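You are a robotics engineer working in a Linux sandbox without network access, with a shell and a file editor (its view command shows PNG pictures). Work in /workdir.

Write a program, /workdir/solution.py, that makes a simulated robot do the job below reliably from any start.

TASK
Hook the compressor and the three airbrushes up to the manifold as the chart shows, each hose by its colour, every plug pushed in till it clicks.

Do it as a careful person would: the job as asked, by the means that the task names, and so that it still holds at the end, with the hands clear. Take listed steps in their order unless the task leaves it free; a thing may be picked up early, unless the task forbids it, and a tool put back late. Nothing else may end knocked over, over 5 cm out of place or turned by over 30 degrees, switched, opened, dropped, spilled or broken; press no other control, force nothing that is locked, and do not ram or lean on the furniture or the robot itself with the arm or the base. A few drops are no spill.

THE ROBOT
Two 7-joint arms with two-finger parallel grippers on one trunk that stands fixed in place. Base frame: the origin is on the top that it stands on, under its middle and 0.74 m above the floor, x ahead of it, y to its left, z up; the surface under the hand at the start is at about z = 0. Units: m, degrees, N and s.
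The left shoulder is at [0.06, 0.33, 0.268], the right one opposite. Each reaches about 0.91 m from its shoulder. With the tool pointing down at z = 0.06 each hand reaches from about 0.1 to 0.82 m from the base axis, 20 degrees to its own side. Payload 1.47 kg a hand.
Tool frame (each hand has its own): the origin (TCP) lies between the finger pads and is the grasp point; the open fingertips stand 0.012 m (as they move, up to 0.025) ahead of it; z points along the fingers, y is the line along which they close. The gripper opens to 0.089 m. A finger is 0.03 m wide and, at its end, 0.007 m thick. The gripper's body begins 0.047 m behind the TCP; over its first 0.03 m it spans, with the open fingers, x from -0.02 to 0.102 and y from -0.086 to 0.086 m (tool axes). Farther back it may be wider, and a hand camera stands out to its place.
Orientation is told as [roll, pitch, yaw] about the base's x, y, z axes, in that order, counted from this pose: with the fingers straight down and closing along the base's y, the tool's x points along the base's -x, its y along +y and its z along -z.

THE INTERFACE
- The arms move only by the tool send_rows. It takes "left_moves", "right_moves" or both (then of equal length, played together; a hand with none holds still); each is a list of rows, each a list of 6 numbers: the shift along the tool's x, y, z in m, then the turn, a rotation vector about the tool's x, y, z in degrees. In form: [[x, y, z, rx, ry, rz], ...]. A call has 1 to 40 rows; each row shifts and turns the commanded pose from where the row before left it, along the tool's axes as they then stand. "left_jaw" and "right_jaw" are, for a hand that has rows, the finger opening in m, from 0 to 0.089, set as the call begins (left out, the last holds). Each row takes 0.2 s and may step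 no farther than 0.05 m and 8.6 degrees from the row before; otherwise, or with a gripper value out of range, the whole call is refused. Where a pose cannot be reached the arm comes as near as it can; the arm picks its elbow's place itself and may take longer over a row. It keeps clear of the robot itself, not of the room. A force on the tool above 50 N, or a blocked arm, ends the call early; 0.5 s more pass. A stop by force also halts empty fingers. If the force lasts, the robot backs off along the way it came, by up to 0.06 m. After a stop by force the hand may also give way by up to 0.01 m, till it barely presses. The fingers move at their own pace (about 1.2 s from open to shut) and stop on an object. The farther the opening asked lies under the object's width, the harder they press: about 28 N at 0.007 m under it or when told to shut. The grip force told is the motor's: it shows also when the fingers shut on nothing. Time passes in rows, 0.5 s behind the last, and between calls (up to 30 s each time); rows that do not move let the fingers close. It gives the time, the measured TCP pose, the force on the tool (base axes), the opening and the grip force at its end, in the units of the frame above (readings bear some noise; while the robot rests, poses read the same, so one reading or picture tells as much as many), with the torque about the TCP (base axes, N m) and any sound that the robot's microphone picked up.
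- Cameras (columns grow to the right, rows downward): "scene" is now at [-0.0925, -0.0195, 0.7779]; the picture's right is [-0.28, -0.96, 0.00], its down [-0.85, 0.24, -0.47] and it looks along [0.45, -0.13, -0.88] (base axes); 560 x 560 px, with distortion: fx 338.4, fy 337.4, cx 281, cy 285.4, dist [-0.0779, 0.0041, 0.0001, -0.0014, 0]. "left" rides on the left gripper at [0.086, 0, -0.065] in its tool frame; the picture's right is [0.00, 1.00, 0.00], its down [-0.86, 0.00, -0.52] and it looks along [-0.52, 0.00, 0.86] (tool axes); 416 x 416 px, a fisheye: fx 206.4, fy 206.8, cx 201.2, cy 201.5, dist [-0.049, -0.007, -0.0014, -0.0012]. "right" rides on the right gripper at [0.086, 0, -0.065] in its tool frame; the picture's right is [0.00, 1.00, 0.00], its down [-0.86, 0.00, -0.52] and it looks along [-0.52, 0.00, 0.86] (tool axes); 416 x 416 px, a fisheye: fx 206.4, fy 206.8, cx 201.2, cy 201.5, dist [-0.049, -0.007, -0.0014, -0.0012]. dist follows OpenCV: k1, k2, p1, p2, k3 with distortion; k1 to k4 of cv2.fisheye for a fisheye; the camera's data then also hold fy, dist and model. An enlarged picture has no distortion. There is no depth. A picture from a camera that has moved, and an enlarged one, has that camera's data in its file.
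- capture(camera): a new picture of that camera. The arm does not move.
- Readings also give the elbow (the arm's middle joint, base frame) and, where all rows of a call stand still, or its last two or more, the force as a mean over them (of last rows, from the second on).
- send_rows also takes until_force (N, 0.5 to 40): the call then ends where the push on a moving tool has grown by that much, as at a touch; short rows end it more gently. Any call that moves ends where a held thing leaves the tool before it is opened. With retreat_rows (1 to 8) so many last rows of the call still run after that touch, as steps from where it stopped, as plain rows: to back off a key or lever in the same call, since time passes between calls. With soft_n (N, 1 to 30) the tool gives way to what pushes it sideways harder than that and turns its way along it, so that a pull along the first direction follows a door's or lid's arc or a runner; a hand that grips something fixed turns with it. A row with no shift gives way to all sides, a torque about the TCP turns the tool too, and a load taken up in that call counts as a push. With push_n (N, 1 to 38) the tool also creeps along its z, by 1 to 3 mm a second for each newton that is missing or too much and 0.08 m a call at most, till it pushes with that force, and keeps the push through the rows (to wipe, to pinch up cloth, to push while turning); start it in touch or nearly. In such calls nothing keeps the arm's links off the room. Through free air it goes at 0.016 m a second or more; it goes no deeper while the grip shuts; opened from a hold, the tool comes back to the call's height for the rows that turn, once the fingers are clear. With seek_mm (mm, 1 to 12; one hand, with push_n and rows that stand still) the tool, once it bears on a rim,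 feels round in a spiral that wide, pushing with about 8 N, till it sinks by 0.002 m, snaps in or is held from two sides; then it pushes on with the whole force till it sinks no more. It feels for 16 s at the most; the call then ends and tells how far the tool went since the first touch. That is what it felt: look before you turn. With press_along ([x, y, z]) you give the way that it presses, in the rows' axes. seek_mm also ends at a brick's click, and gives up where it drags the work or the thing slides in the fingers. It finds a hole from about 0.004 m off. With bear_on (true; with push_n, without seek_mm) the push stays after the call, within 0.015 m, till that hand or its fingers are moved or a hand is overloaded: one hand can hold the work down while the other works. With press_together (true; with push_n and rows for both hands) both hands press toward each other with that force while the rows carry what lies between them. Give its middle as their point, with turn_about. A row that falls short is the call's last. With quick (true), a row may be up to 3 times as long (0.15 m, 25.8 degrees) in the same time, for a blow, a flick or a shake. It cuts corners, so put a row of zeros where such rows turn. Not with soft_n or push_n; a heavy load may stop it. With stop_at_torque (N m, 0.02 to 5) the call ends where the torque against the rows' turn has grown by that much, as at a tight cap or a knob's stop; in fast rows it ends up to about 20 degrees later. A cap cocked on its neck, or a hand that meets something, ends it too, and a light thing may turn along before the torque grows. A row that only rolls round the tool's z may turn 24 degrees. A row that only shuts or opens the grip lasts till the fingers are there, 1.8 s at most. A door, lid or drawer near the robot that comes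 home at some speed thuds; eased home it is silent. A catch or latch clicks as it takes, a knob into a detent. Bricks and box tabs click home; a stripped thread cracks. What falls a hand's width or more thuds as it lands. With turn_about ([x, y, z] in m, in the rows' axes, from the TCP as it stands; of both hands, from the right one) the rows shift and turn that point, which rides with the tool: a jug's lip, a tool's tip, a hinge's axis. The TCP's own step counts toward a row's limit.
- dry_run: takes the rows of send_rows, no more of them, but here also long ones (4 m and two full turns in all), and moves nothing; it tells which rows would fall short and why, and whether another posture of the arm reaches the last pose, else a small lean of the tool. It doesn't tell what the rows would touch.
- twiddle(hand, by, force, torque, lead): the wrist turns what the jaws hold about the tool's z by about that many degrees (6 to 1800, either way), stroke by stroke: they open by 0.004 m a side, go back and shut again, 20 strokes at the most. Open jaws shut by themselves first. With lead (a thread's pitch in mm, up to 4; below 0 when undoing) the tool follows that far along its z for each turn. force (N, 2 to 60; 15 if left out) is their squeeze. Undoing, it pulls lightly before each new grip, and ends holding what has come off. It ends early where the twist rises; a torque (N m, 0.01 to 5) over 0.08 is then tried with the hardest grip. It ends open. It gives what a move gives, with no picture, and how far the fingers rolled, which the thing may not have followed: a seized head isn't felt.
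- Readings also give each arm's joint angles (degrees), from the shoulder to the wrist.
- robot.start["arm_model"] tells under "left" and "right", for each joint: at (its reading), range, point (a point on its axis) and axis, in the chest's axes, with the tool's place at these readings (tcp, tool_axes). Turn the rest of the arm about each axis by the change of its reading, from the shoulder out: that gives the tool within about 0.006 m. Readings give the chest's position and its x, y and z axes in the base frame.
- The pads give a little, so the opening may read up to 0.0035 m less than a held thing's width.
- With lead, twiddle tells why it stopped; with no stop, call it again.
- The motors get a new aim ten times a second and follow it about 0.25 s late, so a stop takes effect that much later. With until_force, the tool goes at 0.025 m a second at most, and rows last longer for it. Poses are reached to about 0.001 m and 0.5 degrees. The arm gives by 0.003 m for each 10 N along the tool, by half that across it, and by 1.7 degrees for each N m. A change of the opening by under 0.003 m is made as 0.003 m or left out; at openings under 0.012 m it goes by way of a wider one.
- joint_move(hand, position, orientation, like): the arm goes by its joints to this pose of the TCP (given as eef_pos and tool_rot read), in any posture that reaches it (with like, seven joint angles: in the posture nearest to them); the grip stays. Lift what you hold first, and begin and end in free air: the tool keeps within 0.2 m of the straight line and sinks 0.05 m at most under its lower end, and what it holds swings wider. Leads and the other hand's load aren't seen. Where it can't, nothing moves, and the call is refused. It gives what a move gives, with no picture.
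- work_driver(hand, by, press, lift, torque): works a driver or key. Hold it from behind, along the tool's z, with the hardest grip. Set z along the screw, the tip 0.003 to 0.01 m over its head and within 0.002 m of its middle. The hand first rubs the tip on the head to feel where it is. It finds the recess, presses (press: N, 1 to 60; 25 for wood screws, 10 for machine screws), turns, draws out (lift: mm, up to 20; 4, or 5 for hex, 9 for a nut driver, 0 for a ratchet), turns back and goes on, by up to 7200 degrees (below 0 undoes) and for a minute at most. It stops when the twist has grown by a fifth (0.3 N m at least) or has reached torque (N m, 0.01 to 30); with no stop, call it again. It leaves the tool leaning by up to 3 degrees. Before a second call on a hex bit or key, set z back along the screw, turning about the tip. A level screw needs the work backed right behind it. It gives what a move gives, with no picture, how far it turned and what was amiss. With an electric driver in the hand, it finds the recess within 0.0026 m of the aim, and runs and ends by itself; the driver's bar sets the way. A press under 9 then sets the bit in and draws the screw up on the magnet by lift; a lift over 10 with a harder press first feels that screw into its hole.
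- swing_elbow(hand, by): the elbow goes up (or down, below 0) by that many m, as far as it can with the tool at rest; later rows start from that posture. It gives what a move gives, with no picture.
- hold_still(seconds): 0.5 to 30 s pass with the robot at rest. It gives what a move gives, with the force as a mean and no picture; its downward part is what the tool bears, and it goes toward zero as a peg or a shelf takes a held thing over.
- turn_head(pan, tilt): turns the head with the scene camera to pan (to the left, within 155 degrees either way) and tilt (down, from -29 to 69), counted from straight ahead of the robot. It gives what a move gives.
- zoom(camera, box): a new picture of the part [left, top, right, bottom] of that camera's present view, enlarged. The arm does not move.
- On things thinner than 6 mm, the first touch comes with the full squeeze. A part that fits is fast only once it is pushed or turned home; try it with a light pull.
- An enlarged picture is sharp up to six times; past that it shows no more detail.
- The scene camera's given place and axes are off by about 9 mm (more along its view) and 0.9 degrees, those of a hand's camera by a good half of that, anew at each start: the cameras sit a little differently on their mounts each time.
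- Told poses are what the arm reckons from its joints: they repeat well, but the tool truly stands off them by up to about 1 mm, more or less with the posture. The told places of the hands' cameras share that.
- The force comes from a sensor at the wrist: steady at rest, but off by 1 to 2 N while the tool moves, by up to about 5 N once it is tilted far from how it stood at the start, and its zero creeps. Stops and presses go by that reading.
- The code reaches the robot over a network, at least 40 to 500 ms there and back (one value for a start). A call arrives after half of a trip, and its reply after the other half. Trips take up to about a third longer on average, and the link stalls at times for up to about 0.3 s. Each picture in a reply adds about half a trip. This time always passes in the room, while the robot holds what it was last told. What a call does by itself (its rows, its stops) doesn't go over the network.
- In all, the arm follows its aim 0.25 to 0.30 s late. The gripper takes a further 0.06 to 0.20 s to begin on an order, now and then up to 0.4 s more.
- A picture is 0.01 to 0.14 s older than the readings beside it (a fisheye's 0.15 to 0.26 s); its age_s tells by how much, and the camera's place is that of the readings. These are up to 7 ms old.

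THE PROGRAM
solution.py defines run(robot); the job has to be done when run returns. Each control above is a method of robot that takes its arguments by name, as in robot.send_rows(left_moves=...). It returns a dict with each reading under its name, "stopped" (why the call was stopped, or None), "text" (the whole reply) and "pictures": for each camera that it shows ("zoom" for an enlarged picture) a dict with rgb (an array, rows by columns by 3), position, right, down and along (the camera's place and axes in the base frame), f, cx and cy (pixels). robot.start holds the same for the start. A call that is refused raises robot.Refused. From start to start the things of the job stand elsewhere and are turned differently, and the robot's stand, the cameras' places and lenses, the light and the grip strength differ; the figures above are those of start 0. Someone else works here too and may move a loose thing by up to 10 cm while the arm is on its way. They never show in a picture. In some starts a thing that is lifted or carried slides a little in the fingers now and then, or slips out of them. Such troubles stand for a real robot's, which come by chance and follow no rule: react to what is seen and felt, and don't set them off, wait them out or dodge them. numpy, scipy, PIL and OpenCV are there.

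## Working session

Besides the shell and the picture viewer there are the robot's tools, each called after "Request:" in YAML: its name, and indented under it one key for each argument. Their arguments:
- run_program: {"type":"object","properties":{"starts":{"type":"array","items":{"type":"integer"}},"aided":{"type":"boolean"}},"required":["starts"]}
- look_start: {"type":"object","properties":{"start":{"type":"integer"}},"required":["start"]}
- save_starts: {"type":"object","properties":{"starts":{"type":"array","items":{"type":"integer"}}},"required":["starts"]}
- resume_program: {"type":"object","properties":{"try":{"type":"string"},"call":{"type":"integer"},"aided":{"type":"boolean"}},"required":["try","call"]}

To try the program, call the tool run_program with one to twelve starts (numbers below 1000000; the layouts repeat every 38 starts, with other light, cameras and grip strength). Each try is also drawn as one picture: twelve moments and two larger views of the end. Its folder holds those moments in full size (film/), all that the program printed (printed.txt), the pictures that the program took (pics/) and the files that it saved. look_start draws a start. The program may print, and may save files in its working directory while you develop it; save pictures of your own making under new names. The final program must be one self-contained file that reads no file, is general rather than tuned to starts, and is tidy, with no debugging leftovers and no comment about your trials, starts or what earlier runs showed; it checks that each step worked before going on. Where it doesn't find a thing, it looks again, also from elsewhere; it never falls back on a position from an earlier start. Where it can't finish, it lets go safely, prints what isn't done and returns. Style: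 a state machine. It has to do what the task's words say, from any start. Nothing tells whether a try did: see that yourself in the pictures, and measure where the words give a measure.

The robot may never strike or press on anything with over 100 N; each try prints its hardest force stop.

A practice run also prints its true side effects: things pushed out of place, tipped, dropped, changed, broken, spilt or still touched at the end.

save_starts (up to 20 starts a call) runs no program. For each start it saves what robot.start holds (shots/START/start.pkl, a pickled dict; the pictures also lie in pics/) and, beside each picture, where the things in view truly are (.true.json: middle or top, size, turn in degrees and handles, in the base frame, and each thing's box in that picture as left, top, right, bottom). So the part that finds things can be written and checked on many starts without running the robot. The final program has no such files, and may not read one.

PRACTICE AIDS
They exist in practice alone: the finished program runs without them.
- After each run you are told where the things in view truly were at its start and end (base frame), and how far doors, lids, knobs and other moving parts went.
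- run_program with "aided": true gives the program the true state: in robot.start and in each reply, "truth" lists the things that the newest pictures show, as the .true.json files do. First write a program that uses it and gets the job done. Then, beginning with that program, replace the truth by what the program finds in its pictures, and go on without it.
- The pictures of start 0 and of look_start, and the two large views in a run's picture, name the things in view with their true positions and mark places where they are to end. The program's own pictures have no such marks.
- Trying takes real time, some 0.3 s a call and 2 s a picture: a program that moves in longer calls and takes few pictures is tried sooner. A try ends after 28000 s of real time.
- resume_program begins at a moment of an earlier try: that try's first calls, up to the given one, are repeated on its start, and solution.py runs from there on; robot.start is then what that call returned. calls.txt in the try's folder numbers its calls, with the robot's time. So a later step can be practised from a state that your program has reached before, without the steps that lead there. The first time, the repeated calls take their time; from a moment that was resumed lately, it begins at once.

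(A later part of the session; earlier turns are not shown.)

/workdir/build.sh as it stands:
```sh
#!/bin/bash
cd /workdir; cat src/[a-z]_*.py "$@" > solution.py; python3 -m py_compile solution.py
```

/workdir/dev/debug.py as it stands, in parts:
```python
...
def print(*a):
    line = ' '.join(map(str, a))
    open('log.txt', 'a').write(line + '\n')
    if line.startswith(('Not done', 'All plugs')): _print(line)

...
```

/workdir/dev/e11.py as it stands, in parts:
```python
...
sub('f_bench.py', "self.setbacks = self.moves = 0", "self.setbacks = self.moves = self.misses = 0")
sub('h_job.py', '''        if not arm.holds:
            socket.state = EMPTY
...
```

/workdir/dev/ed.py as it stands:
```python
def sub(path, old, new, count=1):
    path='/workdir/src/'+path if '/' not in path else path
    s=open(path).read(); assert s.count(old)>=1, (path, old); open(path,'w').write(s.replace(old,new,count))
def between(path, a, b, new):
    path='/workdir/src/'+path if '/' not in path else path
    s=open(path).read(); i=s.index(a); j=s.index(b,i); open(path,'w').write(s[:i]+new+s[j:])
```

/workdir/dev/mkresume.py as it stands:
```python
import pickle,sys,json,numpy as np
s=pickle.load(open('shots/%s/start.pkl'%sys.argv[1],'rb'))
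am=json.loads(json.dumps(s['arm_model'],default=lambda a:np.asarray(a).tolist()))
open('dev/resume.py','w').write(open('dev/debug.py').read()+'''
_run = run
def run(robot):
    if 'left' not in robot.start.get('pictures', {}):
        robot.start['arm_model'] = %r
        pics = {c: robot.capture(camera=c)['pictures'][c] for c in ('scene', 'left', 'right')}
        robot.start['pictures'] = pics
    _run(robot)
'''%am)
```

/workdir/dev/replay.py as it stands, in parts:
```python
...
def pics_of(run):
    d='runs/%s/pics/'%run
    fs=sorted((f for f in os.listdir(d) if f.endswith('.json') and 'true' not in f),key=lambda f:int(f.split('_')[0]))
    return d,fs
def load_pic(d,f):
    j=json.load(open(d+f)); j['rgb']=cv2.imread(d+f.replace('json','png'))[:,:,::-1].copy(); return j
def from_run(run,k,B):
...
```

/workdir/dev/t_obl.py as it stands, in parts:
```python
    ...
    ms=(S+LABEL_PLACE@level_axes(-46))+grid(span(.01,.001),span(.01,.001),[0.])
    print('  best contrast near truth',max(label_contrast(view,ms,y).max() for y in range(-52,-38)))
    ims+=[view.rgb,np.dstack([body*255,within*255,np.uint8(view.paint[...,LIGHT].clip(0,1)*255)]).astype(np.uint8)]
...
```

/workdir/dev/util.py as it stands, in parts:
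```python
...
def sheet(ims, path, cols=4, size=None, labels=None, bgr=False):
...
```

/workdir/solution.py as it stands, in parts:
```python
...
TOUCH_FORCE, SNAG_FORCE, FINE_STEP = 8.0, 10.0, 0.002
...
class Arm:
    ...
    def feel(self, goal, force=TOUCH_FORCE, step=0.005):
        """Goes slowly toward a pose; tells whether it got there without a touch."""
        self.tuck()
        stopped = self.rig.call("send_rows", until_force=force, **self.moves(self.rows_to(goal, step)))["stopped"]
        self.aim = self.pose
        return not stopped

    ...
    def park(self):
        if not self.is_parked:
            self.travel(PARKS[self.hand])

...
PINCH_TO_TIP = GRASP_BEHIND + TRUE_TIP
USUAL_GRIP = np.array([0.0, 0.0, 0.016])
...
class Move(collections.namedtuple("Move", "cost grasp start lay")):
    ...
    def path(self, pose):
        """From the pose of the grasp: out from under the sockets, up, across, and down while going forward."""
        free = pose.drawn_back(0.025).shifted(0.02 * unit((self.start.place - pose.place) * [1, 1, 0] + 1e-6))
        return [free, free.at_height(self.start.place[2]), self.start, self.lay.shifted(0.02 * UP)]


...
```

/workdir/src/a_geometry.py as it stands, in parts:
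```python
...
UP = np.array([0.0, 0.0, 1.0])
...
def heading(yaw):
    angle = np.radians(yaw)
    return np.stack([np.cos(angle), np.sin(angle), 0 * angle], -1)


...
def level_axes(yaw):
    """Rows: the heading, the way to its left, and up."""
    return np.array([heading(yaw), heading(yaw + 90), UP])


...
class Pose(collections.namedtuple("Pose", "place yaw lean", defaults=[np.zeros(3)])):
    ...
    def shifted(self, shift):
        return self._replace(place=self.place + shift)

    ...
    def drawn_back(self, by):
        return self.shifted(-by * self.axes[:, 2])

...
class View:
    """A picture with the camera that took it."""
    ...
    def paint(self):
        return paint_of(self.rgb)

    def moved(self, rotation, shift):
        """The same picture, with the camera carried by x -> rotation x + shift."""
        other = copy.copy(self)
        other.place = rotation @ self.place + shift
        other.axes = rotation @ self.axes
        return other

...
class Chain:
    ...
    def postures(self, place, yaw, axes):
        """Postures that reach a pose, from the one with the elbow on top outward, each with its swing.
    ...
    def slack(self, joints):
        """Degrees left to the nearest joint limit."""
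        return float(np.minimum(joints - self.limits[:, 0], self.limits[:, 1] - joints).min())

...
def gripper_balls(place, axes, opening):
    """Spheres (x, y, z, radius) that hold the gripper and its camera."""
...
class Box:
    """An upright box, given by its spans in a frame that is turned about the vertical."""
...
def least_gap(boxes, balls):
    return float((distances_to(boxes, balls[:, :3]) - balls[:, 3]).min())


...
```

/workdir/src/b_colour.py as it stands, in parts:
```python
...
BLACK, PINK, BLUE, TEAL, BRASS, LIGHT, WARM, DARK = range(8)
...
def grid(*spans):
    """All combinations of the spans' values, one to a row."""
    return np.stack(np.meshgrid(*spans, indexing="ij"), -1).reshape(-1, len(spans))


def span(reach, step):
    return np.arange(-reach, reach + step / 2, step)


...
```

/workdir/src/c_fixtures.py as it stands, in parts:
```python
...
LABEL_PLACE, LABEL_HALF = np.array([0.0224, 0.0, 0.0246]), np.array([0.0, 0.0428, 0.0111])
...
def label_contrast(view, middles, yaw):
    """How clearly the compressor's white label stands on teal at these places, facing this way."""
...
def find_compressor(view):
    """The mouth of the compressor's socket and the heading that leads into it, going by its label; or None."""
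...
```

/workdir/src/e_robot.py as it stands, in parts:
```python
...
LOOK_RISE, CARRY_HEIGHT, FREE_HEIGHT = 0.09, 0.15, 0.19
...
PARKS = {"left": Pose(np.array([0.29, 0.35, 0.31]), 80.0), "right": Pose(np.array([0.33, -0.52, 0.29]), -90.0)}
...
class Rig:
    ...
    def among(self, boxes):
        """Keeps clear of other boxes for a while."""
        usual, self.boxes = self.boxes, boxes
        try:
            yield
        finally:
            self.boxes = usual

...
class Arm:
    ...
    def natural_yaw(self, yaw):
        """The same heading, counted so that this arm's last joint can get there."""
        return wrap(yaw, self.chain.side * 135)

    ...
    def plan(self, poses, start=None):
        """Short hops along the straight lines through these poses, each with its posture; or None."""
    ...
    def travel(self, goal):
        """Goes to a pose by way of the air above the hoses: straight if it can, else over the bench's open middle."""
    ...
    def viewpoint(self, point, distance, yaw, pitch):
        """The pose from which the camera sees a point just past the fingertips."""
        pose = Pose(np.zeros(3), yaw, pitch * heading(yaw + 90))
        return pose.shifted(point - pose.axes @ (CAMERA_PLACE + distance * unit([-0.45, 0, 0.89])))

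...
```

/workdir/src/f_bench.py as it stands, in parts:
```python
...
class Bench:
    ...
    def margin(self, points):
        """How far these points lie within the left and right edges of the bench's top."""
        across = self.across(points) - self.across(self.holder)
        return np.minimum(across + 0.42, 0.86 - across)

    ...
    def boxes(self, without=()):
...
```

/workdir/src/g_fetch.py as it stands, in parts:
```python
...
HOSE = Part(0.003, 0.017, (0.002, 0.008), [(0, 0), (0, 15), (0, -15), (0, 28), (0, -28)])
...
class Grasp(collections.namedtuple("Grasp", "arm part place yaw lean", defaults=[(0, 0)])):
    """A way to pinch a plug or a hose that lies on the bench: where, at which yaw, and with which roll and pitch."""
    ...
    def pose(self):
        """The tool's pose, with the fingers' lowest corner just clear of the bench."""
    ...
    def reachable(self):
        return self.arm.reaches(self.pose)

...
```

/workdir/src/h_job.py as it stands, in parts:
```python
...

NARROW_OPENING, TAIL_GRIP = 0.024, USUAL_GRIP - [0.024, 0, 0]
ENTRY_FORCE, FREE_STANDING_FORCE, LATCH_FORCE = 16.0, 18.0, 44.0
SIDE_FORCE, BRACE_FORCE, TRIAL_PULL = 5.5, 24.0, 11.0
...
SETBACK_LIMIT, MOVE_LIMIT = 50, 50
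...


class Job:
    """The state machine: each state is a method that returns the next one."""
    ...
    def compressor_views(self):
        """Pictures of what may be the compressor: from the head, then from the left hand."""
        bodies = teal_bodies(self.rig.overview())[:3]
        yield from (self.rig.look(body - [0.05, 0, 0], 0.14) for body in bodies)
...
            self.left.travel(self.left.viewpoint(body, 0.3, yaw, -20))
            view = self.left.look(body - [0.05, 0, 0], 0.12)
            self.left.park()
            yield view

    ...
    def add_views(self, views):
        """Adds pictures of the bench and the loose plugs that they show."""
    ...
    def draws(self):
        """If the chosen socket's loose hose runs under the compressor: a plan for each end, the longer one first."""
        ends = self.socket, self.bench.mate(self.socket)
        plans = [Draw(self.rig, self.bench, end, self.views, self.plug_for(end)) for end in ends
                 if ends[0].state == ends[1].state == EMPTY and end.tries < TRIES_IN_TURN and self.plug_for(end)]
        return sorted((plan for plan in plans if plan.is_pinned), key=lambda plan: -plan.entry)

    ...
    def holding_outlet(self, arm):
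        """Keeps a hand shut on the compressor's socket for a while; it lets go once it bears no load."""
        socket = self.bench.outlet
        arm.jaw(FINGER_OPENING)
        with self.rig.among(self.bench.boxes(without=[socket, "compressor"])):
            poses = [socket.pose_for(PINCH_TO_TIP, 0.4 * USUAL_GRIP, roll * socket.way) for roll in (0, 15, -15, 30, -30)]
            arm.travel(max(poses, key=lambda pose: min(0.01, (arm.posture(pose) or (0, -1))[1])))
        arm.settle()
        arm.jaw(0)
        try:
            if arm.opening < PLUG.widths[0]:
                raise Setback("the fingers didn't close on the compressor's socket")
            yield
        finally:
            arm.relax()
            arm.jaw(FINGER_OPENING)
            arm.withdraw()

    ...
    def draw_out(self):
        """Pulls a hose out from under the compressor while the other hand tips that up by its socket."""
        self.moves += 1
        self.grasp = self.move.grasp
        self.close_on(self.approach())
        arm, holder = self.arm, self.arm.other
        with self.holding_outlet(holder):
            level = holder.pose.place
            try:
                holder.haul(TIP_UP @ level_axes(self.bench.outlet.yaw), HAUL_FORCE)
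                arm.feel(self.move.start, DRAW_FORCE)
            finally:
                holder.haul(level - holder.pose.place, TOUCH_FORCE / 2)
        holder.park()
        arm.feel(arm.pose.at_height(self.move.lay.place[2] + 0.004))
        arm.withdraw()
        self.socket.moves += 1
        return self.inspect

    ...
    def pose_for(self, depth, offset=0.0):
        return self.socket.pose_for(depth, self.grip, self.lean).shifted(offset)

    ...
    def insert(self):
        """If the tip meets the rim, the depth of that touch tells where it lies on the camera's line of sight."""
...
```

View /workdir/v/a.png

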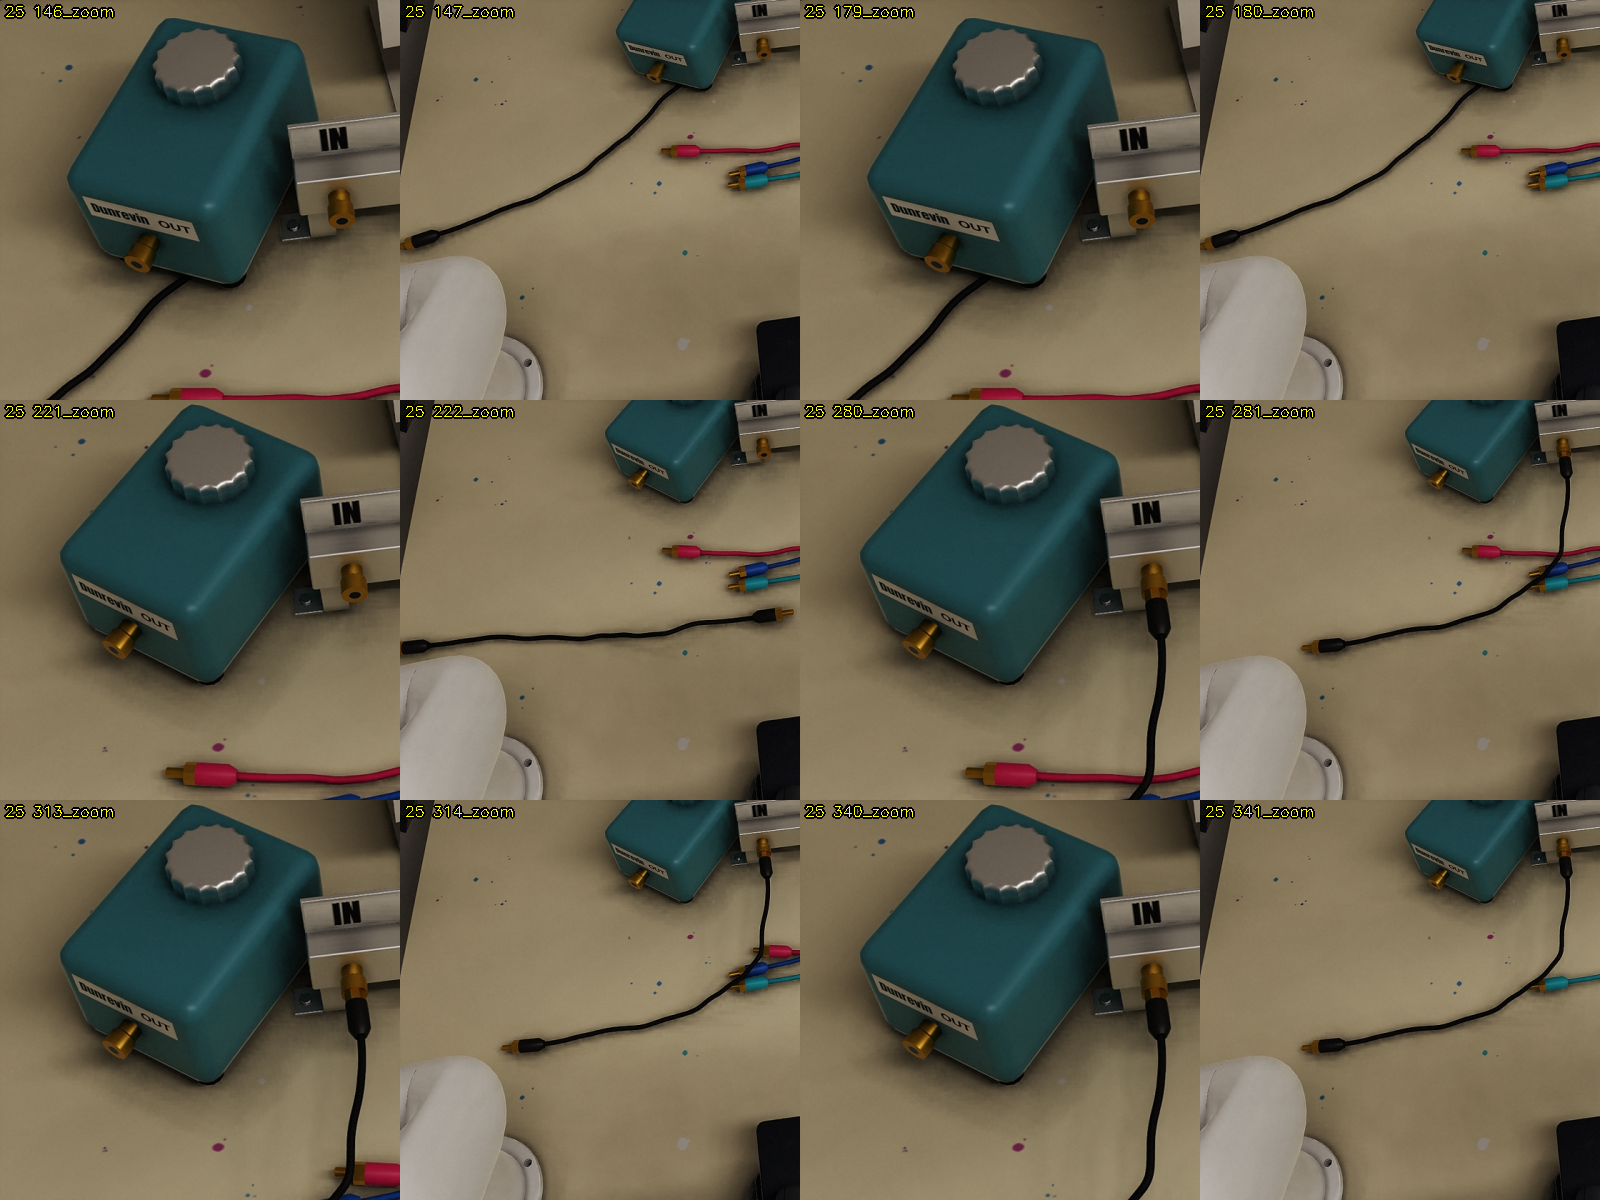

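View /workdir/runs/050_start25/film.png

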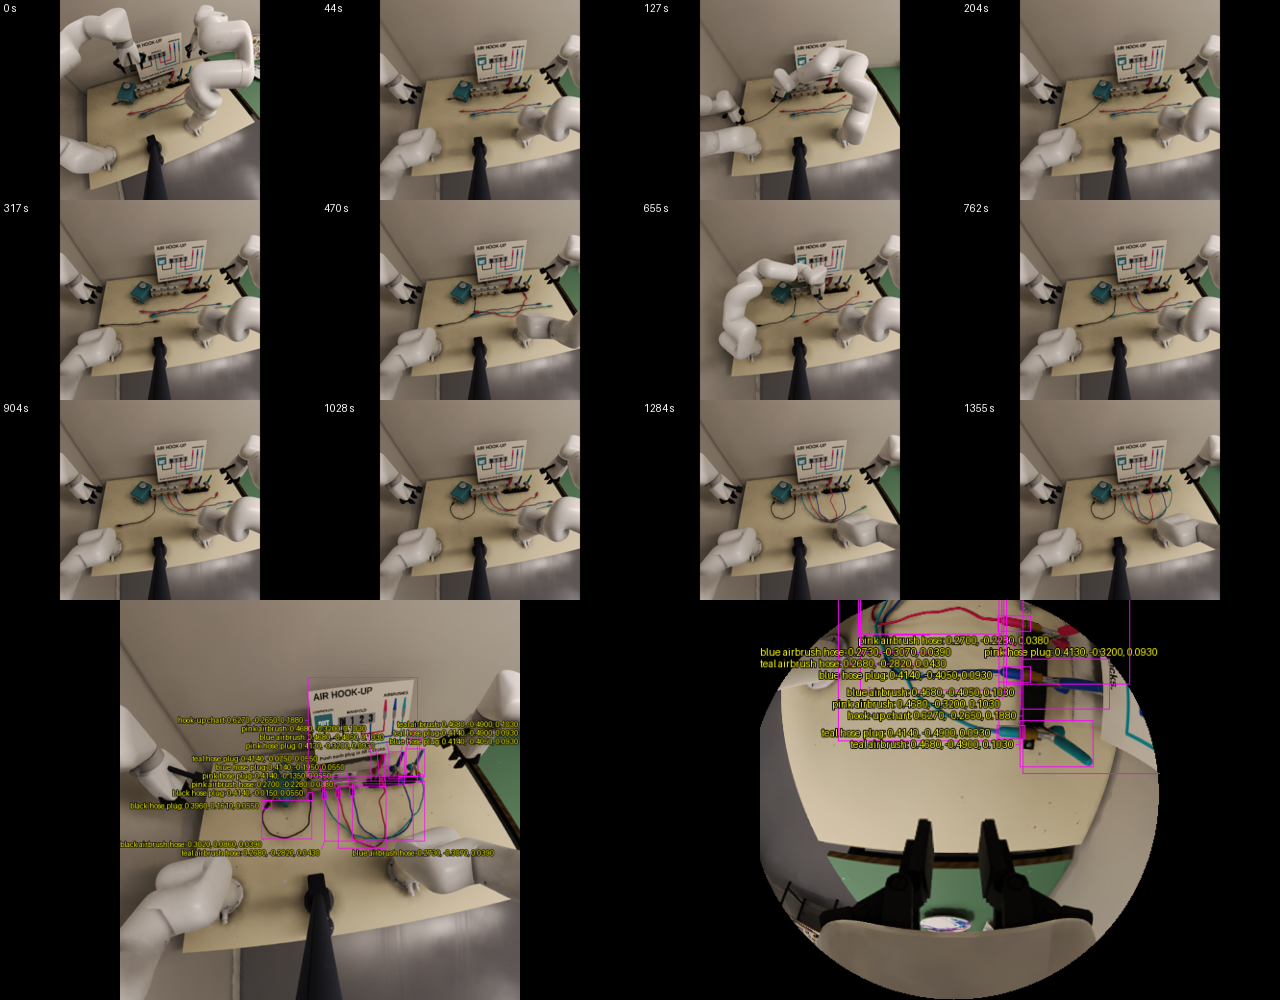

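```bash
cd /workdir && cat > dev/t25c.py <<'E'
exec(open('dev/replay.py').read())
np.set_printoptions(precision=3)
job=from_run('050_start25',25,(.468,-.405)); b=job.bench; d,fs=pics_of('050_start25')
V=lambda n: View(load_pic(d,'%03d_zoom.json'%n)).moved(*job.rig.correction)
n=146
b.outlet.mouth,b.outlet.yaw=find_compressor(V(n)); job.rig.boxes=b.boxes(); print(b.outlet.mouth,b.outlet.yaw, find_compressor(V(221)))
job.views,job.plugs=[],[]; job.add_views([V(n+i) for i in (1,2,3)])
job.socket=b.fixed[0]
dr=job.draws()[0]; print(dr.plug.place,dr.entry,dr.points[dr.entry])
outlet=b.outlet; arm=job.left
holder = Box(outlet.mouth, outlet.yaw, (-0.11, 0.02), (-0.05, 0.05), (0.05, 0.4))
pin=dr.points[dr.entry]+0.1*heading(dr.yaws[dr.entry]); print('pin',pin)
with job.rig.among(job.rig.boxes+[holder]):
  for i in range(dr.entry,6,-4):
    for flip in (0,180):
      g=next(filter(Grasp.reachable,(Grasp(arm,HOSE,dr.points[i],arm.natural_yaw(dr.yaws[i]+flip),l) for l in HOSE.leans)),None)
      if not g: continue
      res=[]
      for p in grid(np.arange(.1,.36,.04),np.arange(-.1,.45,.04),[.004]):
        gain=math.dist(p,pin)-math.dist(g.place,pin)
        if gain>.04:
          for tw in (0,30,60,90,-30):
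            lay=g._replace(place=p,yaw=g.yaw-tw)
            if lay.reachable() and arm.plan([lay.pose.shifted(.02*UP)],g.pose): res.append((round(gain,3),p[:2].round(2).tolist(),tw,round(float(b.margin(dr.plug.place+p-g.place)),2))); break
      print(i,g.place,round(g.yaw),g.lean,sorted(res,reverse=True)[:5])
E
python3 dev/t25c.py
```

```text
[0.41  0.132 0.055] -26.790972455152193 (array([0.404, 0.155, 0.055]), -37.49985084666414)
[0.25  0.423 0.008] 39 [0.385 0.148 0.004]
pin [0.459 0.081 0.004]
```

```bash
cd /workdir && cat >> dev/t25c.py <<'E'
  for i in range(dr.entry,0,-3):
    out=[]
    for flip in (0,180):
      g=Grasp(arm,HOSE,dr.points[i],arm.natural_yaw(dr.yaws[i]+flip))
      for q in (g.pose,g.pose.drawn_back(LOOK_RISE)):
        ps=arm.chain.postures(q.place,q.yaw,q.axes)
        out.append('h%.3f sl%s'%(least_gap(job.rig.boxes,gripper_balls(q.place,q.axes,.03)),ps and round(max(arm.chain.slack(j) for _,j in ps))))
    print(i,dr.points[i],round(dr.yaws[i]),out)
E
python3 dev/t25c.py
```

```text
[0.41  0.132 0.055] -26.790972455152193 (array([0.404, 0.155, 0.055]), -37.49985084666414)
[0.25  0.423 0.008] 39 [0.385 0.148 0.004]
pin [0.459 0.081 0.004]
39 [0.385 0.148 0.004] 318 ['h-0.089 sl31', 'h-0.089 sl32', 'h-0.089 sl31', 'h-0.089 sl34']
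36 [0.368 0.165 0.004] 310 ['h-0.081 sl27', 'h-0.081 sl30', 'h-0.081 sl27', 'h-0.081 sl30']
33 [0.353 0.183 0.004] 306 ['h-0.072 sl22', 'h-0.072 sl25', 'h-0.072 sl22', 'h-0.072 sl25']
30 [0.338 0.203 0.004] 310 ['h-0.056 sl18', 'h-0.056 sl21', 'h-0.066 sl18', 'h-0.066 sl21']
27 [0.323 0.221 0.004] 310 ['h-0.034 sl14', 'h-0.034 sl18', 'h-0.066 sl14', 'h-0.066 sl18']
24 [0.309 0.241 0.004] 294 ['h-0.013 sl10', 'h-0.013 sl14', 'h-0.059 sl10', 'h-0.059 sl14']
21 [0.3   0.263 0.004] 294 ['h0.009 sl7', 'h0.009 sl11', 'h-0.041 sl7', 'h-0.041 sl11']
18 [0.29  0.285 0.004] 294 ['h0.032 sl5', 'h0.032 sl9', 'h-0.022 sl5', 'h-0.022 sl9']
15 [0.283 0.307 0.004] 282 ['h0.054 sl3', 'h0.054 sl7', 'h0.007 sl3', 'h0.007 sl7']
12 [0.278 0.331 0.004] 286 ['h0.077 sl2', 'h0.077 sl6', 'h0.018 sl2', 'h0.018 sl6']
9 [0.27  0.353 0.004] 290 ['h0.079 sl0', 'h0.079 sl5', 'h0.036 sl0', 'h0.036 sl5']
6 [0.263 0.376 0.004] 286 ['h0.054 sl0', 'h0.054 sl5', 'h0.061 sl0', 'h0.061 sl5']
3 [0.256 0.399 0.004] 286 ['h0.031 sl0', 'h0.031 sl5', 'h0.084 sl0', 'h0.084 sl5']
```

```bash
cd /workdir && awk 'length>120{print FILENAME": "FNR}' src/*.py; python3 - <<'E'
import sys; sys.path.insert(0,'dev')
from ed import *
sub('h_job.py','''            poses = [socket.pose_for(PINCH_TO_TIP, 0.4 * USUAL_GRIP, roll * socket.way) for roll in (0, 15, -15, 30, -30)]
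''','''            poses = [socket.pose_for(PINCH_TO_TIP, SOCKET_GRIP, roll * socket.way) for roll in (0, 15, -15, 30, -30)]
''')
sub('h_job.py','''NARROW_OPENING, TAIL_GRIP = 0.024, USUAL_GRIP - [0.024, 0, 0]
''','''NARROW_OPENING, TAIL_GRIP, SOCKET_GRIP = 0.024, USUAL_GRIP - [0.024, 0, 0], 0.4 * USUAL_GRIP
''')
sub('h_job.py','''SHOVE, SHOVE_LIMIT, TIP_UP, HAUL_FORCE, DRAW_FORCE = 0.02, 0.035, np.array([0.02, 0.0, 0.04]), 25.0, 10.0
''','''SHOVE, SHOVE_LIMIT, TIP_UP, HAUL_FORCE = 0.02, 0.035, np.array([0.02, 0.0, 0.04]), 25.0
''')
sub('h_job.py','arm.feel(self.move.start, DRAW_FORCE)','arm.feel(self.move.start, SNAG_FORCE)')
E
awk 'length>120{print FILENAME": "FNR}' src/*.py; ./build.sh; python3 dev/unused.py; python3 dev/mkresume.py 25; ./build.sh dev/resume.py; cat >> solution.py <<'E'

def _stop(self):
    print('compressor', self.bench.outlet.mouth, self.bench.outlet.yaw)
    self.left.park()
    for v in self.compressor_views(): print(len(v.rgb), find_compressor(v))
Job.choose = _stop
E
```

```text
src/h_job.py: 271
unused: []
undefined: set()
```

Request:
resume_program:
  try: "047_start25"
  call: 225

```text
start 25: the program ran to its end; ended at 1238 s after 692 calls; force stops 0; side effects: none; picture: runs/051_start25/film.png
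truly, at the start (base frame, m): black hose plug middle [0.465, 0.223, 0.007], turned 3.0 degrees; black hose plug middle [0.491, -0.221, 0.007], turned -2.0 degrees; pink airbrush hose middle [0.322, -0.187, 0.006]; pink hose plug middle [0.324, 0.107, 0.007], turned -8.0 degrees; pink hose plug middle [0.397, -0.469, 0.007], turned 27.0 degrees; blue airbrush hose middle [0.301, -0.274, 0.004]; blue hose plug middle [0.284, 0.023, 0.007], turned 6.0 degrees; blue hose plug middle [0.301, -0.572, 0.007], turned 0.0 degrees; teal airbrush hose middle [0.268, -0.318, 0.003]; teal hose plug middle [0.268, 0.025, 0.007], turned 2.0 degrees; teal hose plug middle [0.264, -0.661, 0.007], turned -1.0 degrees; teal airbrush middle [0.468, -0.49, 0.103], turned -90.0 degrees; blue airbrush middle [0.468, -0.405, 0.103], turned -90.0 degrees; pink airbrush middle [0.468, -0.32, 0.103], turned -90.0 degrees; hook-up chart middle [0.627, -0.265, 0.188], turned -86.0 degrees; bench compressor middle [0.488, 0.084, 0.061], turned -118.0 degrees
truly, at the end (base frame, m): black airbrush hose middle [0.346, 0.266, 0.004]; black hose plug middle [0.233, 0.457, 0.007], turned 25.0 degrees; black hose plug middle [0.404, 0.073, 0.011], turned 126.0 degrees; pink airbrush hose middle [0.322, -0.187, 0.006]; pink hose plug middle [0.324, 0.107, 0.007], turned -8.0 degrees; pink hose plug middle [0.397, -0.469, 0.007], turned 27.0 degrees; blue airbrush hose middle [0.301, -0.274, 0.004]; blue hose plug middle [0.284, 0.023, 0.007], turned 6.0 degrees; blue hose plug middle [0.301, -0.572, 0.007], turned 0.0 degrees; teal airbrush hose middle [0.268, -0.318, 0.003]; teal hose plug middle [0.268, 0.025, 0.007], turned 2.0 degrees; teal hose plug middle [0.264, -0.661, 0.007], turned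 -1.0 degrees; teal airbrush middle [0.468, -0.49, 0.103], turned -90.0 degrees; blue airbrush middle [0.468, -0.405, 0.103], turned -90.0 degrees; pink airbrush middle [0.468, -0.32, 0.103], turned -90.0 degrees; bench compressor middle [0.483, 0.114, 0.061], turned -136.0 degrees
Not done: the sockets weren't all found, so no hose is hooked up.
```

```bash
cd /workdir; cut -c1-200 runs/051_start25/log.txt | uniq -c | head; python3 - <<'E'
import os,json
d='runs/051_start25/pics/'
fs=sorted((f for f in os.listdir(d) if f.endswith('.png')),key=lambda f:int(f.split('_')[0]))
print(fs[:45])
sc=[i for i,f in enumerate(fs) if 'scene' in f]
print([fs[i] for i in sc[:6]])
E
```

```text
     50 inspect: the compressor isn't in sight
      1 Not done: the sockets weren't all found, so no hose is hooked up.
['264_scene.png', '265_scene.png', '266_left.png', '267_right.png', '270_zoom.png', '275_zoom.png', '279_scene.png', '280_zoom.png', '281_zoom.png', '282_zoom.png', '283_zoom.png', '289_zoom.png', '290_zoom.png', '291_zoom.png', '292_zoom.png', '301_zoom.png', '302_zoom.png', '303_zoom.png', '306_zoom.png', '307_zoom.png', '308_scene.png', '309_zoom.png', '310_zoom.png', '313_zoom.png', '318_zoom.png', '321_scene.png', '322_zoom.png', '323_zoom.png', '326_zoom.png', '331_zoom.png', '334_scene.png', '335_zoom.png', '336_zoom.png', '339_zoom.png', '344_zoom.png', '347_scene.png', '348_zoom.png', '349_zoom.png', '352_zoom.png', '357_zoom.png', '360_scene.png', '361_zoom.png', '362_zoom.png', '365_zoom.png', '370_zoom.png']
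['264_scene.png', '265_scene.png', '279_scene.png', '308_scene.png', '321_scene.png', '334_scene.png']
```

```bash
cd /workdir && cat > dev/t_obl2.py <<'E'
exec(open('dev/replay.py').read())
np.set_printoptions(precision=3)
d='runs/051_start25/pics/'
ims=[]
for n in ('313','318'):
    view=View(load_pic(d,n+'_zoom.json'))
    body = cv2.morphologyEx(np.uint8(view.paint[..., TEAL] > 0.3), cv2.MORPH_OPEN, np.ones((3, 3)))
    pale = (view.paint[..., LIGHT] > 0.45) & (view.paint[..., :LIGHT].max(2) < 0.2)
    within = pale & cv2.morphologyEx(body, cv2.MORPH_CLOSE, np.ones((55, 55)))
    S=np.array([.483,.114,.055])-.095*heading(-46)
    ms=(S+LABEL_PLACE@level_axes(-46))+grid(span(.01,.001),span(.01,.001),[0.])
    print(n,find_compressor(view),'  best contrast near truth',max(label_contrast(view,ms,y).max() for y in range(-52,-38)))
    ims+=[view.rgb,np.dstack([body*255,within*255,np.uint8(view.paint[...,LIGHT].clip(0,1)*255)]).astype(np.uint8)]
sheet(ims,'v/a.png',cols=4,size=416)
E
python3 dev/t_obl2.py
```

```text
313 None   best contrast near truth 0.14173439771790677
318 None   best contrast near truth 0.020344726835901383
```

View /workdir/v/a.png

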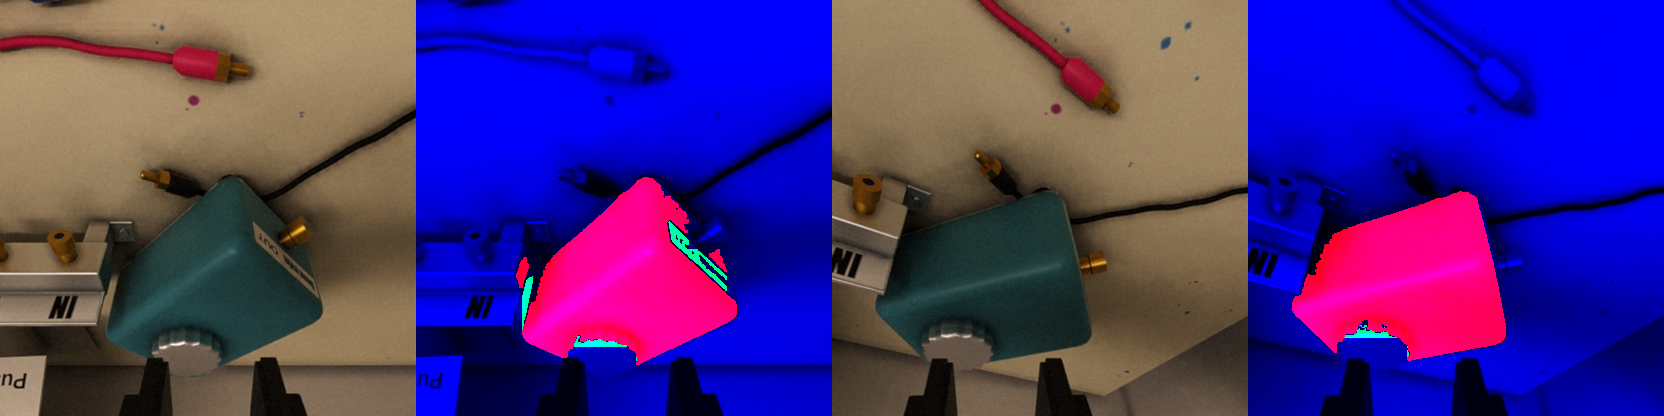

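```bash
cd /workdir && cat > dev/t_vp.py <<'E'
exec(open('dev/replay.py').read())
np.set_printoptions(precision=3)
job=from_run('047_start25',25,(.468,-.405)); b=job.bench
for body in ([.48,.11,.06],[.55,.17,.06],[.62,.1,.06],[.55,.25,.06],[.65,.25,.06]):
  print(body,end=' ')
  for yaw,pitch in ((315,-35),(325,-35),(335,-35),(-35,-35),(-25,-35),(-15,-35),(315,-25)):
    put(job.rig,'left',PARKS['left'])
    q=job.left.viewpoint(np.array(body),.3,yaw,pitch)
    try: job.left.travel(q); ok=1
    except Setback: ok=0
    print((yaw,pitch),ok,end='; ')
  print(q.place)
E
python3 dev/t_vp.py
```

```text
[0.48, 0.11, 0.06] (315, -35) 1; (325, -35) 0; (335, -35) 0; (-35, -35) 0; (-25, -35) 0; (-15, -35) 0; (315, -25) 1; [0.388 0.202 0.223]
[0.55, 0.17, 0.06] (315, -35) 1; (325, -35) 1; (335, -35) 1; (-35, -35) 0; (-25, -35) 0; (-15, -35) 0; (315, -25) 1; [0.458 0.262 0.223]
[0.62, 0.1, 0.06] (315, -35) 1; (325, -35) 1; (335, -35) 1; (-35, -35) 0; (-25, -35) 1; (-15, -35) 1; (315, -25) 1; [0.528 0.192 0.223]
[0.55, 0.25, 0.06] (315, -35) 1; (325, -35) 1; (335, -35) 1; (-35, -35) 0; (-25, -35) 0; (-15, -35) 0; (315, -25) 1; [0.458 0.342 0.223]
[0.65, 0.25, 0.06] (315, -35) 1; (325, -35) 1; (335, -35) 1; (-35, -35) 0; (-25, -35) 0; (-15, -35) 0; (315, -25) 1; [0.558 0.342 0.223]
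```

```bash
cd /workdir && python3 - <<'E'
import sys; sys.path.insert(0,'dev')
from ed import *
sub('h_job.py','''        for body, yaw in itertools.product(bodies[:1], (0, 25)):
            self.left.travel(self.left.viewpoint(body, 0.3, yaw, -20))
''','''        for body, slant in itertools.product(bodies[:1], ((315, -35), (10, -25))):
            self.left.travel(self.left.viewpoint(body, 0.3, *slant))
''')
E
./build.sh dev/resume.py; cat >> solution.py <<'E'

SETBACK_LIMIT = 2
def _stop(self):
    print('compressor', self.bench.outlet.mouth, self.bench.outlet.yaw)
    self.left.park()
    for v in self.compressor_views(): print(len(v.rgb), find_compressor(v))
Job.choose = _stop
E
```

```text
(no output)
```

Request:
resume_program:
  try: "047_start25"
  call: 225

```text
start 25: the program ran to its end; ended at 448 s after 86 calls; force stops 0; side effects: none; picture: runs/052_start25/film.png
truly, at the start (base frame, m): black hose plug middle [0.465, 0.223, 0.007], turned 3.0 degrees; black hose plug middle [0.491, -0.221, 0.007], turned -2.0 degrees; pink airbrush hose middle [0.322, -0.187, 0.006]; pink hose plug middle [0.324, 0.107, 0.007], turned -8.0 degrees; pink hose plug middle [0.397, -0.469, 0.007], turned 27.0 degrees; blue airbrush hose middle [0.301, -0.274, 0.004]; blue hose plug middle [0.284, 0.023, 0.007], turned 6.0 degrees; blue hose plug middle [0.301, -0.572, 0.007], turned 0.0 degrees; teal airbrush hose middle [0.268, -0.318, 0.003]; teal hose plug middle [0.268, 0.025, 0.007], turned 2.0 degrees; teal hose plug middle [0.264, -0.661, 0.007], turned -1.0 degrees; teal airbrush middle [0.468, -0.49, 0.103], turned -90.0 degrees; blue airbrush middle [0.468, -0.405, 0.103], turned -90.0 degrees; pink airbrush middle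 [0.468, -0.32, 0.103], turned -90.0 degrees; hook-up chart middle [0.627, -0.265, 0.188], turned -86.0 degrees; bench compressor middle [0.488, 0.084, 0.061], turned -118.0 degrees
truly, at the end (base frame, m): black airbrush hose middle [0.346, 0.266, 0.004]; black hose plug middle [0.233, 0.457, 0.007], turned 25.0 degrees; black hose plug middle [0.404, 0.073, 0.011], turned 126.0 degrees; pink airbrush hose middle [0.322, -0.187, 0.006]; pink hose plug middle [0.324, 0.107, 0.007], turned -8.0 degrees; pink hose plug middle [0.397, -0.469, 0.007], turned 27.0 degrees; blue airbrush hose middle [0.301, -0.274, 0.004]; blue hose plug middle [0.284, 0.023, 0.007], turned 6.0 degrees; blue hose plug middle [0.301, -0.572, 0.007], turned 0.0 degrees; teal airbrush hose middle [0.268, -0.318, 0.003]; teal hose plug middle [0.268, 0.025, 0.007], turned 2.0 degrees; teal hose plug middle [0.264, -0.661, 0.007], turned -1.0 degrees; teal airbrush middle [0.468, -0.49, 0.103], turned -90.0 degrees; blue airbrush middle [0.468, -0.405, 0.103], turned -90.0 degrees; pink airbrush middle [0.468, -0.32, 0.103], turned -90.0 degrees; bench compressor middle [0.483, 0.114, 0.061], turned -136.0 degrees
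```

```bash
cd /workdir && cat runs/052_start25/log.txt; python3 -c "
import numpy as np; print(np.array([.483,.114])-.095*np.array([np.cos(np.radians(-46)),np.sin(np.radians(-46))]))"
```

```text
compressor [0.41557657 0.18189276 0.055     ] -44.327765471907156
560 None
560 None
416 (array([0.41519998, 0.1834123 , 0.055     ]), -45.584748435259534)
416 None
[0.41700745 0.18233728]
```

```bash
cd /workdir && cp -r src old/src_v10 && ./build.sh dev/debug.py && tail -5 solution.py
```

```text
    m = _dm(*a)
    if m: g = m.grasp; print('  draw %s %s lean%s at %s %.0f to %s' % (g.arm.hand, 'plug' if g.part is PLUG else 'hose', g.lean, g.place[:2].round(3), g.yaw, m.lay.place[:2].round(3)))
    else: print('  no draw')
    return m
Draw.best = _dm_logged
```

Request:
run_program:
  starts: [63,101,61,50,51]

```text
start 63: the program ran to its end; ended at 1646 s after 1020 calls; force stops 0; side effects: none; picture: runs/053_start63/film.png
truly, at the start (base frame, m): black airbrush hose middle [0.482, 0.001, 0.004]; black hose plug middle [0.465, 0.223, 0.007], turned 3.0 degrees; black hose plug middle [0.491, -0.221, 0.007], turned -2.0 degrees; pink airbrush hose middle [0.322, -0.187, 0.006]; pink hose plug middle [0.324, 0.107, 0.007], turned -8.0 degrees; pink hose plug middle [0.397, -0.469, 0.007], turned 27.0 degrees; blue airbrush hose middle [0.301, -0.274, 0.004]; blue hose plug middle [0.284, 0.023, 0.007], turned 6.0 degrees; blue hose plug middle [0.301, -0.572, 0.007], turned 0.0 degrees; teal airbrush hose middle [0.268, -0.318, 0.003]; teal hose plug middle [0.268, 0.025, 0.007], turned 2.0 degrees; teal hose plug middle [0.264, -0.661, 0.007], turned -1.0 degrees; blue airbrush middle [0.468, -0.405, 0.103], turned -90.0 degrees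; teal airbrush middle [0.468, -0.49, 0.103], turned -90.0 degrees; pink airbrush middle [0.468, -0.32, 0.103], turned -90.0 degrees; bench compressor middle [0.488, 0.084, 0.061], turned -118.0 degrees
truly, at the end (base frame, m): black airbrush hose middle [0.268, 0.035, 0.03]; black hose plug middle [0.325, 0.122, 0.055], turned -105.0 degrees; black hose plug middle [0.414, -0.015, 0.055], turned -92.0 degrees; pink airbrush hose middle [0.268, -0.24, 0.034]; pink hose plug middle [0.414, -0.135, 0.055], turned -88.0 degrees; pink hose plug middle [0.414, -0.32, 0.093], turned 94.0 degrees; blue airbrush hose middle [0.272, -0.287, 0.043]; blue hose plug middle [0.413, -0.195, 0.055], turned 90.0 degrees; blue hose plug middle [0.414, -0.405, 0.093], turned 90.0 degrees; teal airbrush hose middle [0.269, -0.288, 0.039]; teal hose plug middle [0.414, -0.075, 0.055], turned -88.0 degrees; teal hose plug middle [0.414, -0.49, 0.093], turned 91.0 degrees; teal airbrush middle [0.468, -0.49, 0.103], turned -90.0 degrees; blue airbrush middle [0.468, -0.405, 0.103], turned -90.0 degrees; pink airbrush middle [0.468, -0.32, 0.103], turned -90.0 degrees; bench compressor middle [0.428, 0.095, 0.061], turned -104.0 degrees
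All plugs have clicked in.

start 101: the program ran to its end; ended at 2447 s after 2350 calls; force stops 0; side effects: air black hose a on the floor; air black hose b on the floor; picture: runs/053_start101/film.png
truly, at the start (base frame, m): black hose plug middle [0.465, 0.223, 0.007], turned 3.0 degrees; black hose plug middle [0.491, -0.221, 0.007], turned -2.0 degrees; pink airbrush hose middle [0.322, -0.187, 0.006]; pink hose plug middle [0.324, 0.107, 0.007], turned -8.0 degrees; pink hose plug middle [0.397, -0.469, 0.007], turned 27.0 degrees; blue airbrush hose middle [0.301, -0.274, 0.004]; blue hose plug middle [0.284, 0.023, 0.007], turned 6.0 degrees; blue hose plug middle [0.301, -0.572, 0.007], turned 0.0 degrees; teal airbrush hose middle [0.268, -0.318, 0.003]; teal hose plug middle [0.268, 0.025, 0.007], turned 2.0 degrees; teal hose plug middle [0.264, -0.661, 0.007], turned -1.0 degrees; teal airbrush middle [0.468, -0.49, 0.103], turned -90.0 degrees; bench compressor middle [0.488, 0.084, 0.061], turned -118.0 degrees; blue airbrush middle [0.468, -0.405, 0.103], turned -90.0 degrees; pink airbrush middle [0.468, -0.32, 0.103], turned -90.0 degrees; hook-up chart middle [0.627, -0.265, 0.188], turned -86.0 degrees
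truly, at the end (base frame, m): black hose plug middle [0.446, 0.503, -0.733], turned -85.0 degrees; pink airbrush hose middle [0.279, -0.258, 0.03]; pink hose plug middle [0.414, -0.135, 0.055], turned -88.0 degrees; pink hose plug middle [0.414, -0.32, 0.093], turned 91.0 degrees; blue airbrush hose middle [0.268, -0.299, 0.038]; blue hose plug middle [0.414, -0.195, 0.055], turned -88.0 degrees; blue hose plug middle [0.414, -0.405, 0.093], turned 92.0 degrees; teal airbrush hose middle [0.27, -0.281, 0.035]; teal hose plug middle [0.414, -0.075, 0.055], turned -88.0 degrees; teal hose plug middle [0.414, -0.49, 0.093], turned 90.0 degrees; teal airbrush middle [0.468, -0.49, 0.103], turned -90.0 degrees; blue airbrush middle [0.468, -0.405, 0.103], turned -90.0 degrees; pink airbrush middle [0.468, -0.32, 0.103], turned -90.0 degrees; hook-up chart middle [0.627, -0.265, 0.188], turned -86.0 degrees; bench compressor middle [0.488, 0.085, 0.061], turned -118.0 degrees
Not done: the plug at manifold IN, the plug at compressor

start 61: the program ran to its end; ended at 1135 s after 612 calls; force stops 0; side effects: none; picture: runs/053_start61/film.png
truly, at the start (base frame, m): black airbrush hose middle [0.4, 0.043, 0.005]; black hose plug middle [0.348, 0.26, 0.007], turned 13.0 degrees; black hose plug middle [0.457, -0.172, 0.007], turned 14.0 degrees; pink airbrush hose middle [0.37, -0.017, 0.004]; pink hose plug middle [0.398, 0.279, 0.007], turned -1.0 degrees; pink hose plug middle [0.326, -0.31, 0.008], turned -23.0 degrees; blue airbrush hose middle [0.311, -0.254, 0.004]; blue hose plug middle [0.316, 0.044, 0.007], turned 0.0 degrees; blue hose plug middle [0.305, -0.552, 0.007], turned -1.0 degrees; teal airbrush hose middle [0.35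, -0.219, 0.003]; teal hose plug middle [0.318, 0.122, 0.007], turned 9.0 degrees; teal hose plug middle [0.379, -0.561, 0.007], turned 5.0 degrees; blue airbrush middle [0.518, -0.355, 0.103], turned -90.0 degrees; pink airbrush middle [0.518, -0.27, 0.103], turned -90.0 degrees; teal airbrush middle [0.518, -0.44, 0.103], turned -90.0 degrees; hook-up chart middle [0.652, -0.214, 0.188], turned -90.0 degrees
truly, at the end (base frame, m): black airbrush hose middle [0.381, 0.082, 0.031]; black hose plug middle [0.523, 0.115, 0.055], turned -76.0 degrees; black hose plug middle [0.464, 0.035, 0.055], turned 91.0 degrees; pink airbrush hose middle [0.328, -0.209, 0.032]; pink hose plug middle [0.464, -0.085, 0.055], turned 90.0 degrees; pink hose plug middle [0.464, -0.27, 0.093], turned 90.0 degrees; blue airbrush hose middle [0.316, -0.25, 0.041]; blue hose plug middle [0.464, -0.145, 0.055], turned -88.0 degrees; blue hose plug middle [0.464, -0.355, 0.093], turned 91.0 degrees; teal airbrush hose middle [0.318, -0.233, 0.04]; teal hose plug middle [0.464, -0.025, 0.055], turned -90.0 degrees; teal hose plug middle [0.464, -0.44, 0.093], turned -90.0 degrees; teal airbrush middle [0.518, -0.44, 0.103], turned -90.0 degrees; blue airbrush middle [0.518, -0.355, 0.103], turned -90.0 degrees; pink airbrush middle [0.518, -0.27, 0.103], turned -90.0 degrees
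All plugs have clicked in.

start 50: the program ran to its end; ended at 1128 s after 744 calls; force stops 0; side effects: none; picture: runs/053_start50/film.png
truly, at the start (base frame, m): black airbrush hose middle [0.33, 0.125, 0.004]; black hose plug middle [0.314, 0.347, 0.007], turned 4.0 degrees; black hose plug middle [0.346, -0.097, 0.007], turned 4.0 degrees; pink airbrush hose middle [0.279, 0.04, 0.004]; pink hose plug middle [0.273, 0.338, 0.007], turned 1.0 degrees; pink hose plug middle [0.287, -0.258, 0.007], turned 1.0 degrees; blue airbrush hose middle [0.241, -0.135, 0.004]; blue hose plug middle [0.217, 0.162, 0.007], turned 5.0 degrees; blue hose plug middle [0.266, -0.432, 0.007], turned 5.0 degrees; teal airbrush hose middle [0.166, -0.134, 0.003]; teal hose plug middle [0.151, 0.209, 0.007], turned 2.0 degrees; teal hose plug middle [0.181, -0.476, 0.007], turned 2.0 degrees; pink airbrush middle [0.418, -0.17, 0.103], turned -90.0 degrees; hook-up chart middle [0.564, -0.158, 0.188], turned -93.0 degrees; blue airbrush middle [0.418, -0.255, 0.103], turned -90.0 degrees; bench compressor middle [0.52, 0.273, 0.061], turned -55.0 degrees
truly, at the end (base frame, m): black airbrush hose middle [0.28, 0.179, 0.03]; black hose plug middle [0.418, 0.23, 0.055], turned -62.0 degrees; black hose plug middle [0.364, 0.135, 0.055], turned 92.0 degrees; pink airbrush hose middle [0.219, -0.078, 0.041]; pink hose plug middle [0.364, 0.015, 0.055], turned 91.0 degrees; pink hose plug middle [0.364, -0.17, 0.093], turned -89.0 degrees; blue airbrush hose middle [0.218, -0.155, 0.038]; blue hose plug middle [0.364, -0.045, 0.055], turned -88.0 degrees; blue hose plug middle [0.364, -0.255, 0.093], turned 91.0 degrees; teal airbrush hose middle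 [0.22, -0.136, 0.034]; teal hose plug middle [0.364, 0.075, 0.055], turned -88.0 degrees; teal hose plug middle [0.364, -0.34, 0.093], turned 93.0 degrees; teal airbrush middle [0.418, -0.34, 0.103], turned -90.0 degrees; blue airbrush middle [0.418, -0.255, 0.103], turned -90.0 degrees; bench compressor middle [0.512, 0.28, 0.061], turned -62.0 degrees; pink airbrush middle [0.418, -0.17, 0.103], turned -90.0 degrees
All plugs have clicked in.

start 51: the program ran to its end; ended at 1317 s after 700 calls; force stops 0; side effects: none; picture: runs/053_start51/film.png
truly, at the start (base frame, m): black airbrush hose middle [0.415, -0.03, 0.004]; black hose plug middle [0.401, 0.193, 0.007], turned 4.0 degrees; black hose plug middle [0.43, -0.253, 0.007], turned 4.0 degrees; pink airbrush hose middle [0.351, -0.187, 0.005]; pink hose plug middle [0.173, 0.032, 0.007], turned 59.0 degrees; pink hose plug middle [0.413, -0.468, 0.007], turned 3.0 degrees; blue airbrush hose middle [0.394, -0.04, 0.008]; blue hose plug middle [0.345, 0.251, 0.008], turned 3.0 degrees; blue hose plug middle [0.366, -0.324, 0.008], turned -30.0 degrees; teal airbrush hose middle [0.325, -0.004, 0.003]; teal hose plug middle [0.389, 0.331, 0.007], turned -3.0 degrees; teal hose plug middle [0.257, -0.338, 0.007], turned -12.0 degrees; pink airbrush middle [0.518, -0.22, 0.103], turned -90.0 degrees; blue airbrush middle [0.518, -0.305, 0.103], turned -90.0 degrees; bench compressor middle [0.628, 0.178, 0.061], turned -72.0 degrees; teal airbrush middle [0.518, -0.39, 0.103], turned -90.0 degrees
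truly, at the end (base frame, m): black airbrush hose middle [0.38, 0.139, 0.036]; black hose plug middle [0.519, 0.167, 0.055], turned -88.0 degrees; black hose plug middle [0.464, 0.085, 0.055], turned -89.0 degrees; pink airbrush hose middle [0.322, -0.158, 0.046]; pink hose plug middle [0.464, -0.035, 0.055], turned -90.0 degrees; pink hose plug middle [0.464, -0.22, 0.093], turned -90.0 degrees; blue airbrush hose middle [0.317, -0.199, 0.042]; blue hose plug middle [0.464, -0.095, 0.055], turned -90.0 degrees; blue hose plug middle [0.464, -0.305, 0.093], turned -91.0 degrees; teal airbrush hose middle [0.321, -0.181, 0.035]; teal hose plug middle [0.464, 0.025, 0.055], turned 90.0 degrees; teal hose plug middle [0.464, -0.39, 0.093], turned 90.0 degrees; teal airbrush middle [0.518, -0.39, 0.103], turned -90.0 degrees; blue airbrush middle [0.518, -0.305, 0.103], turned -90.0 degrees; pink airbrush middle [0.518, -0.22, 0.103], turned -90.0 degrees
All plugs have clicked in.
```

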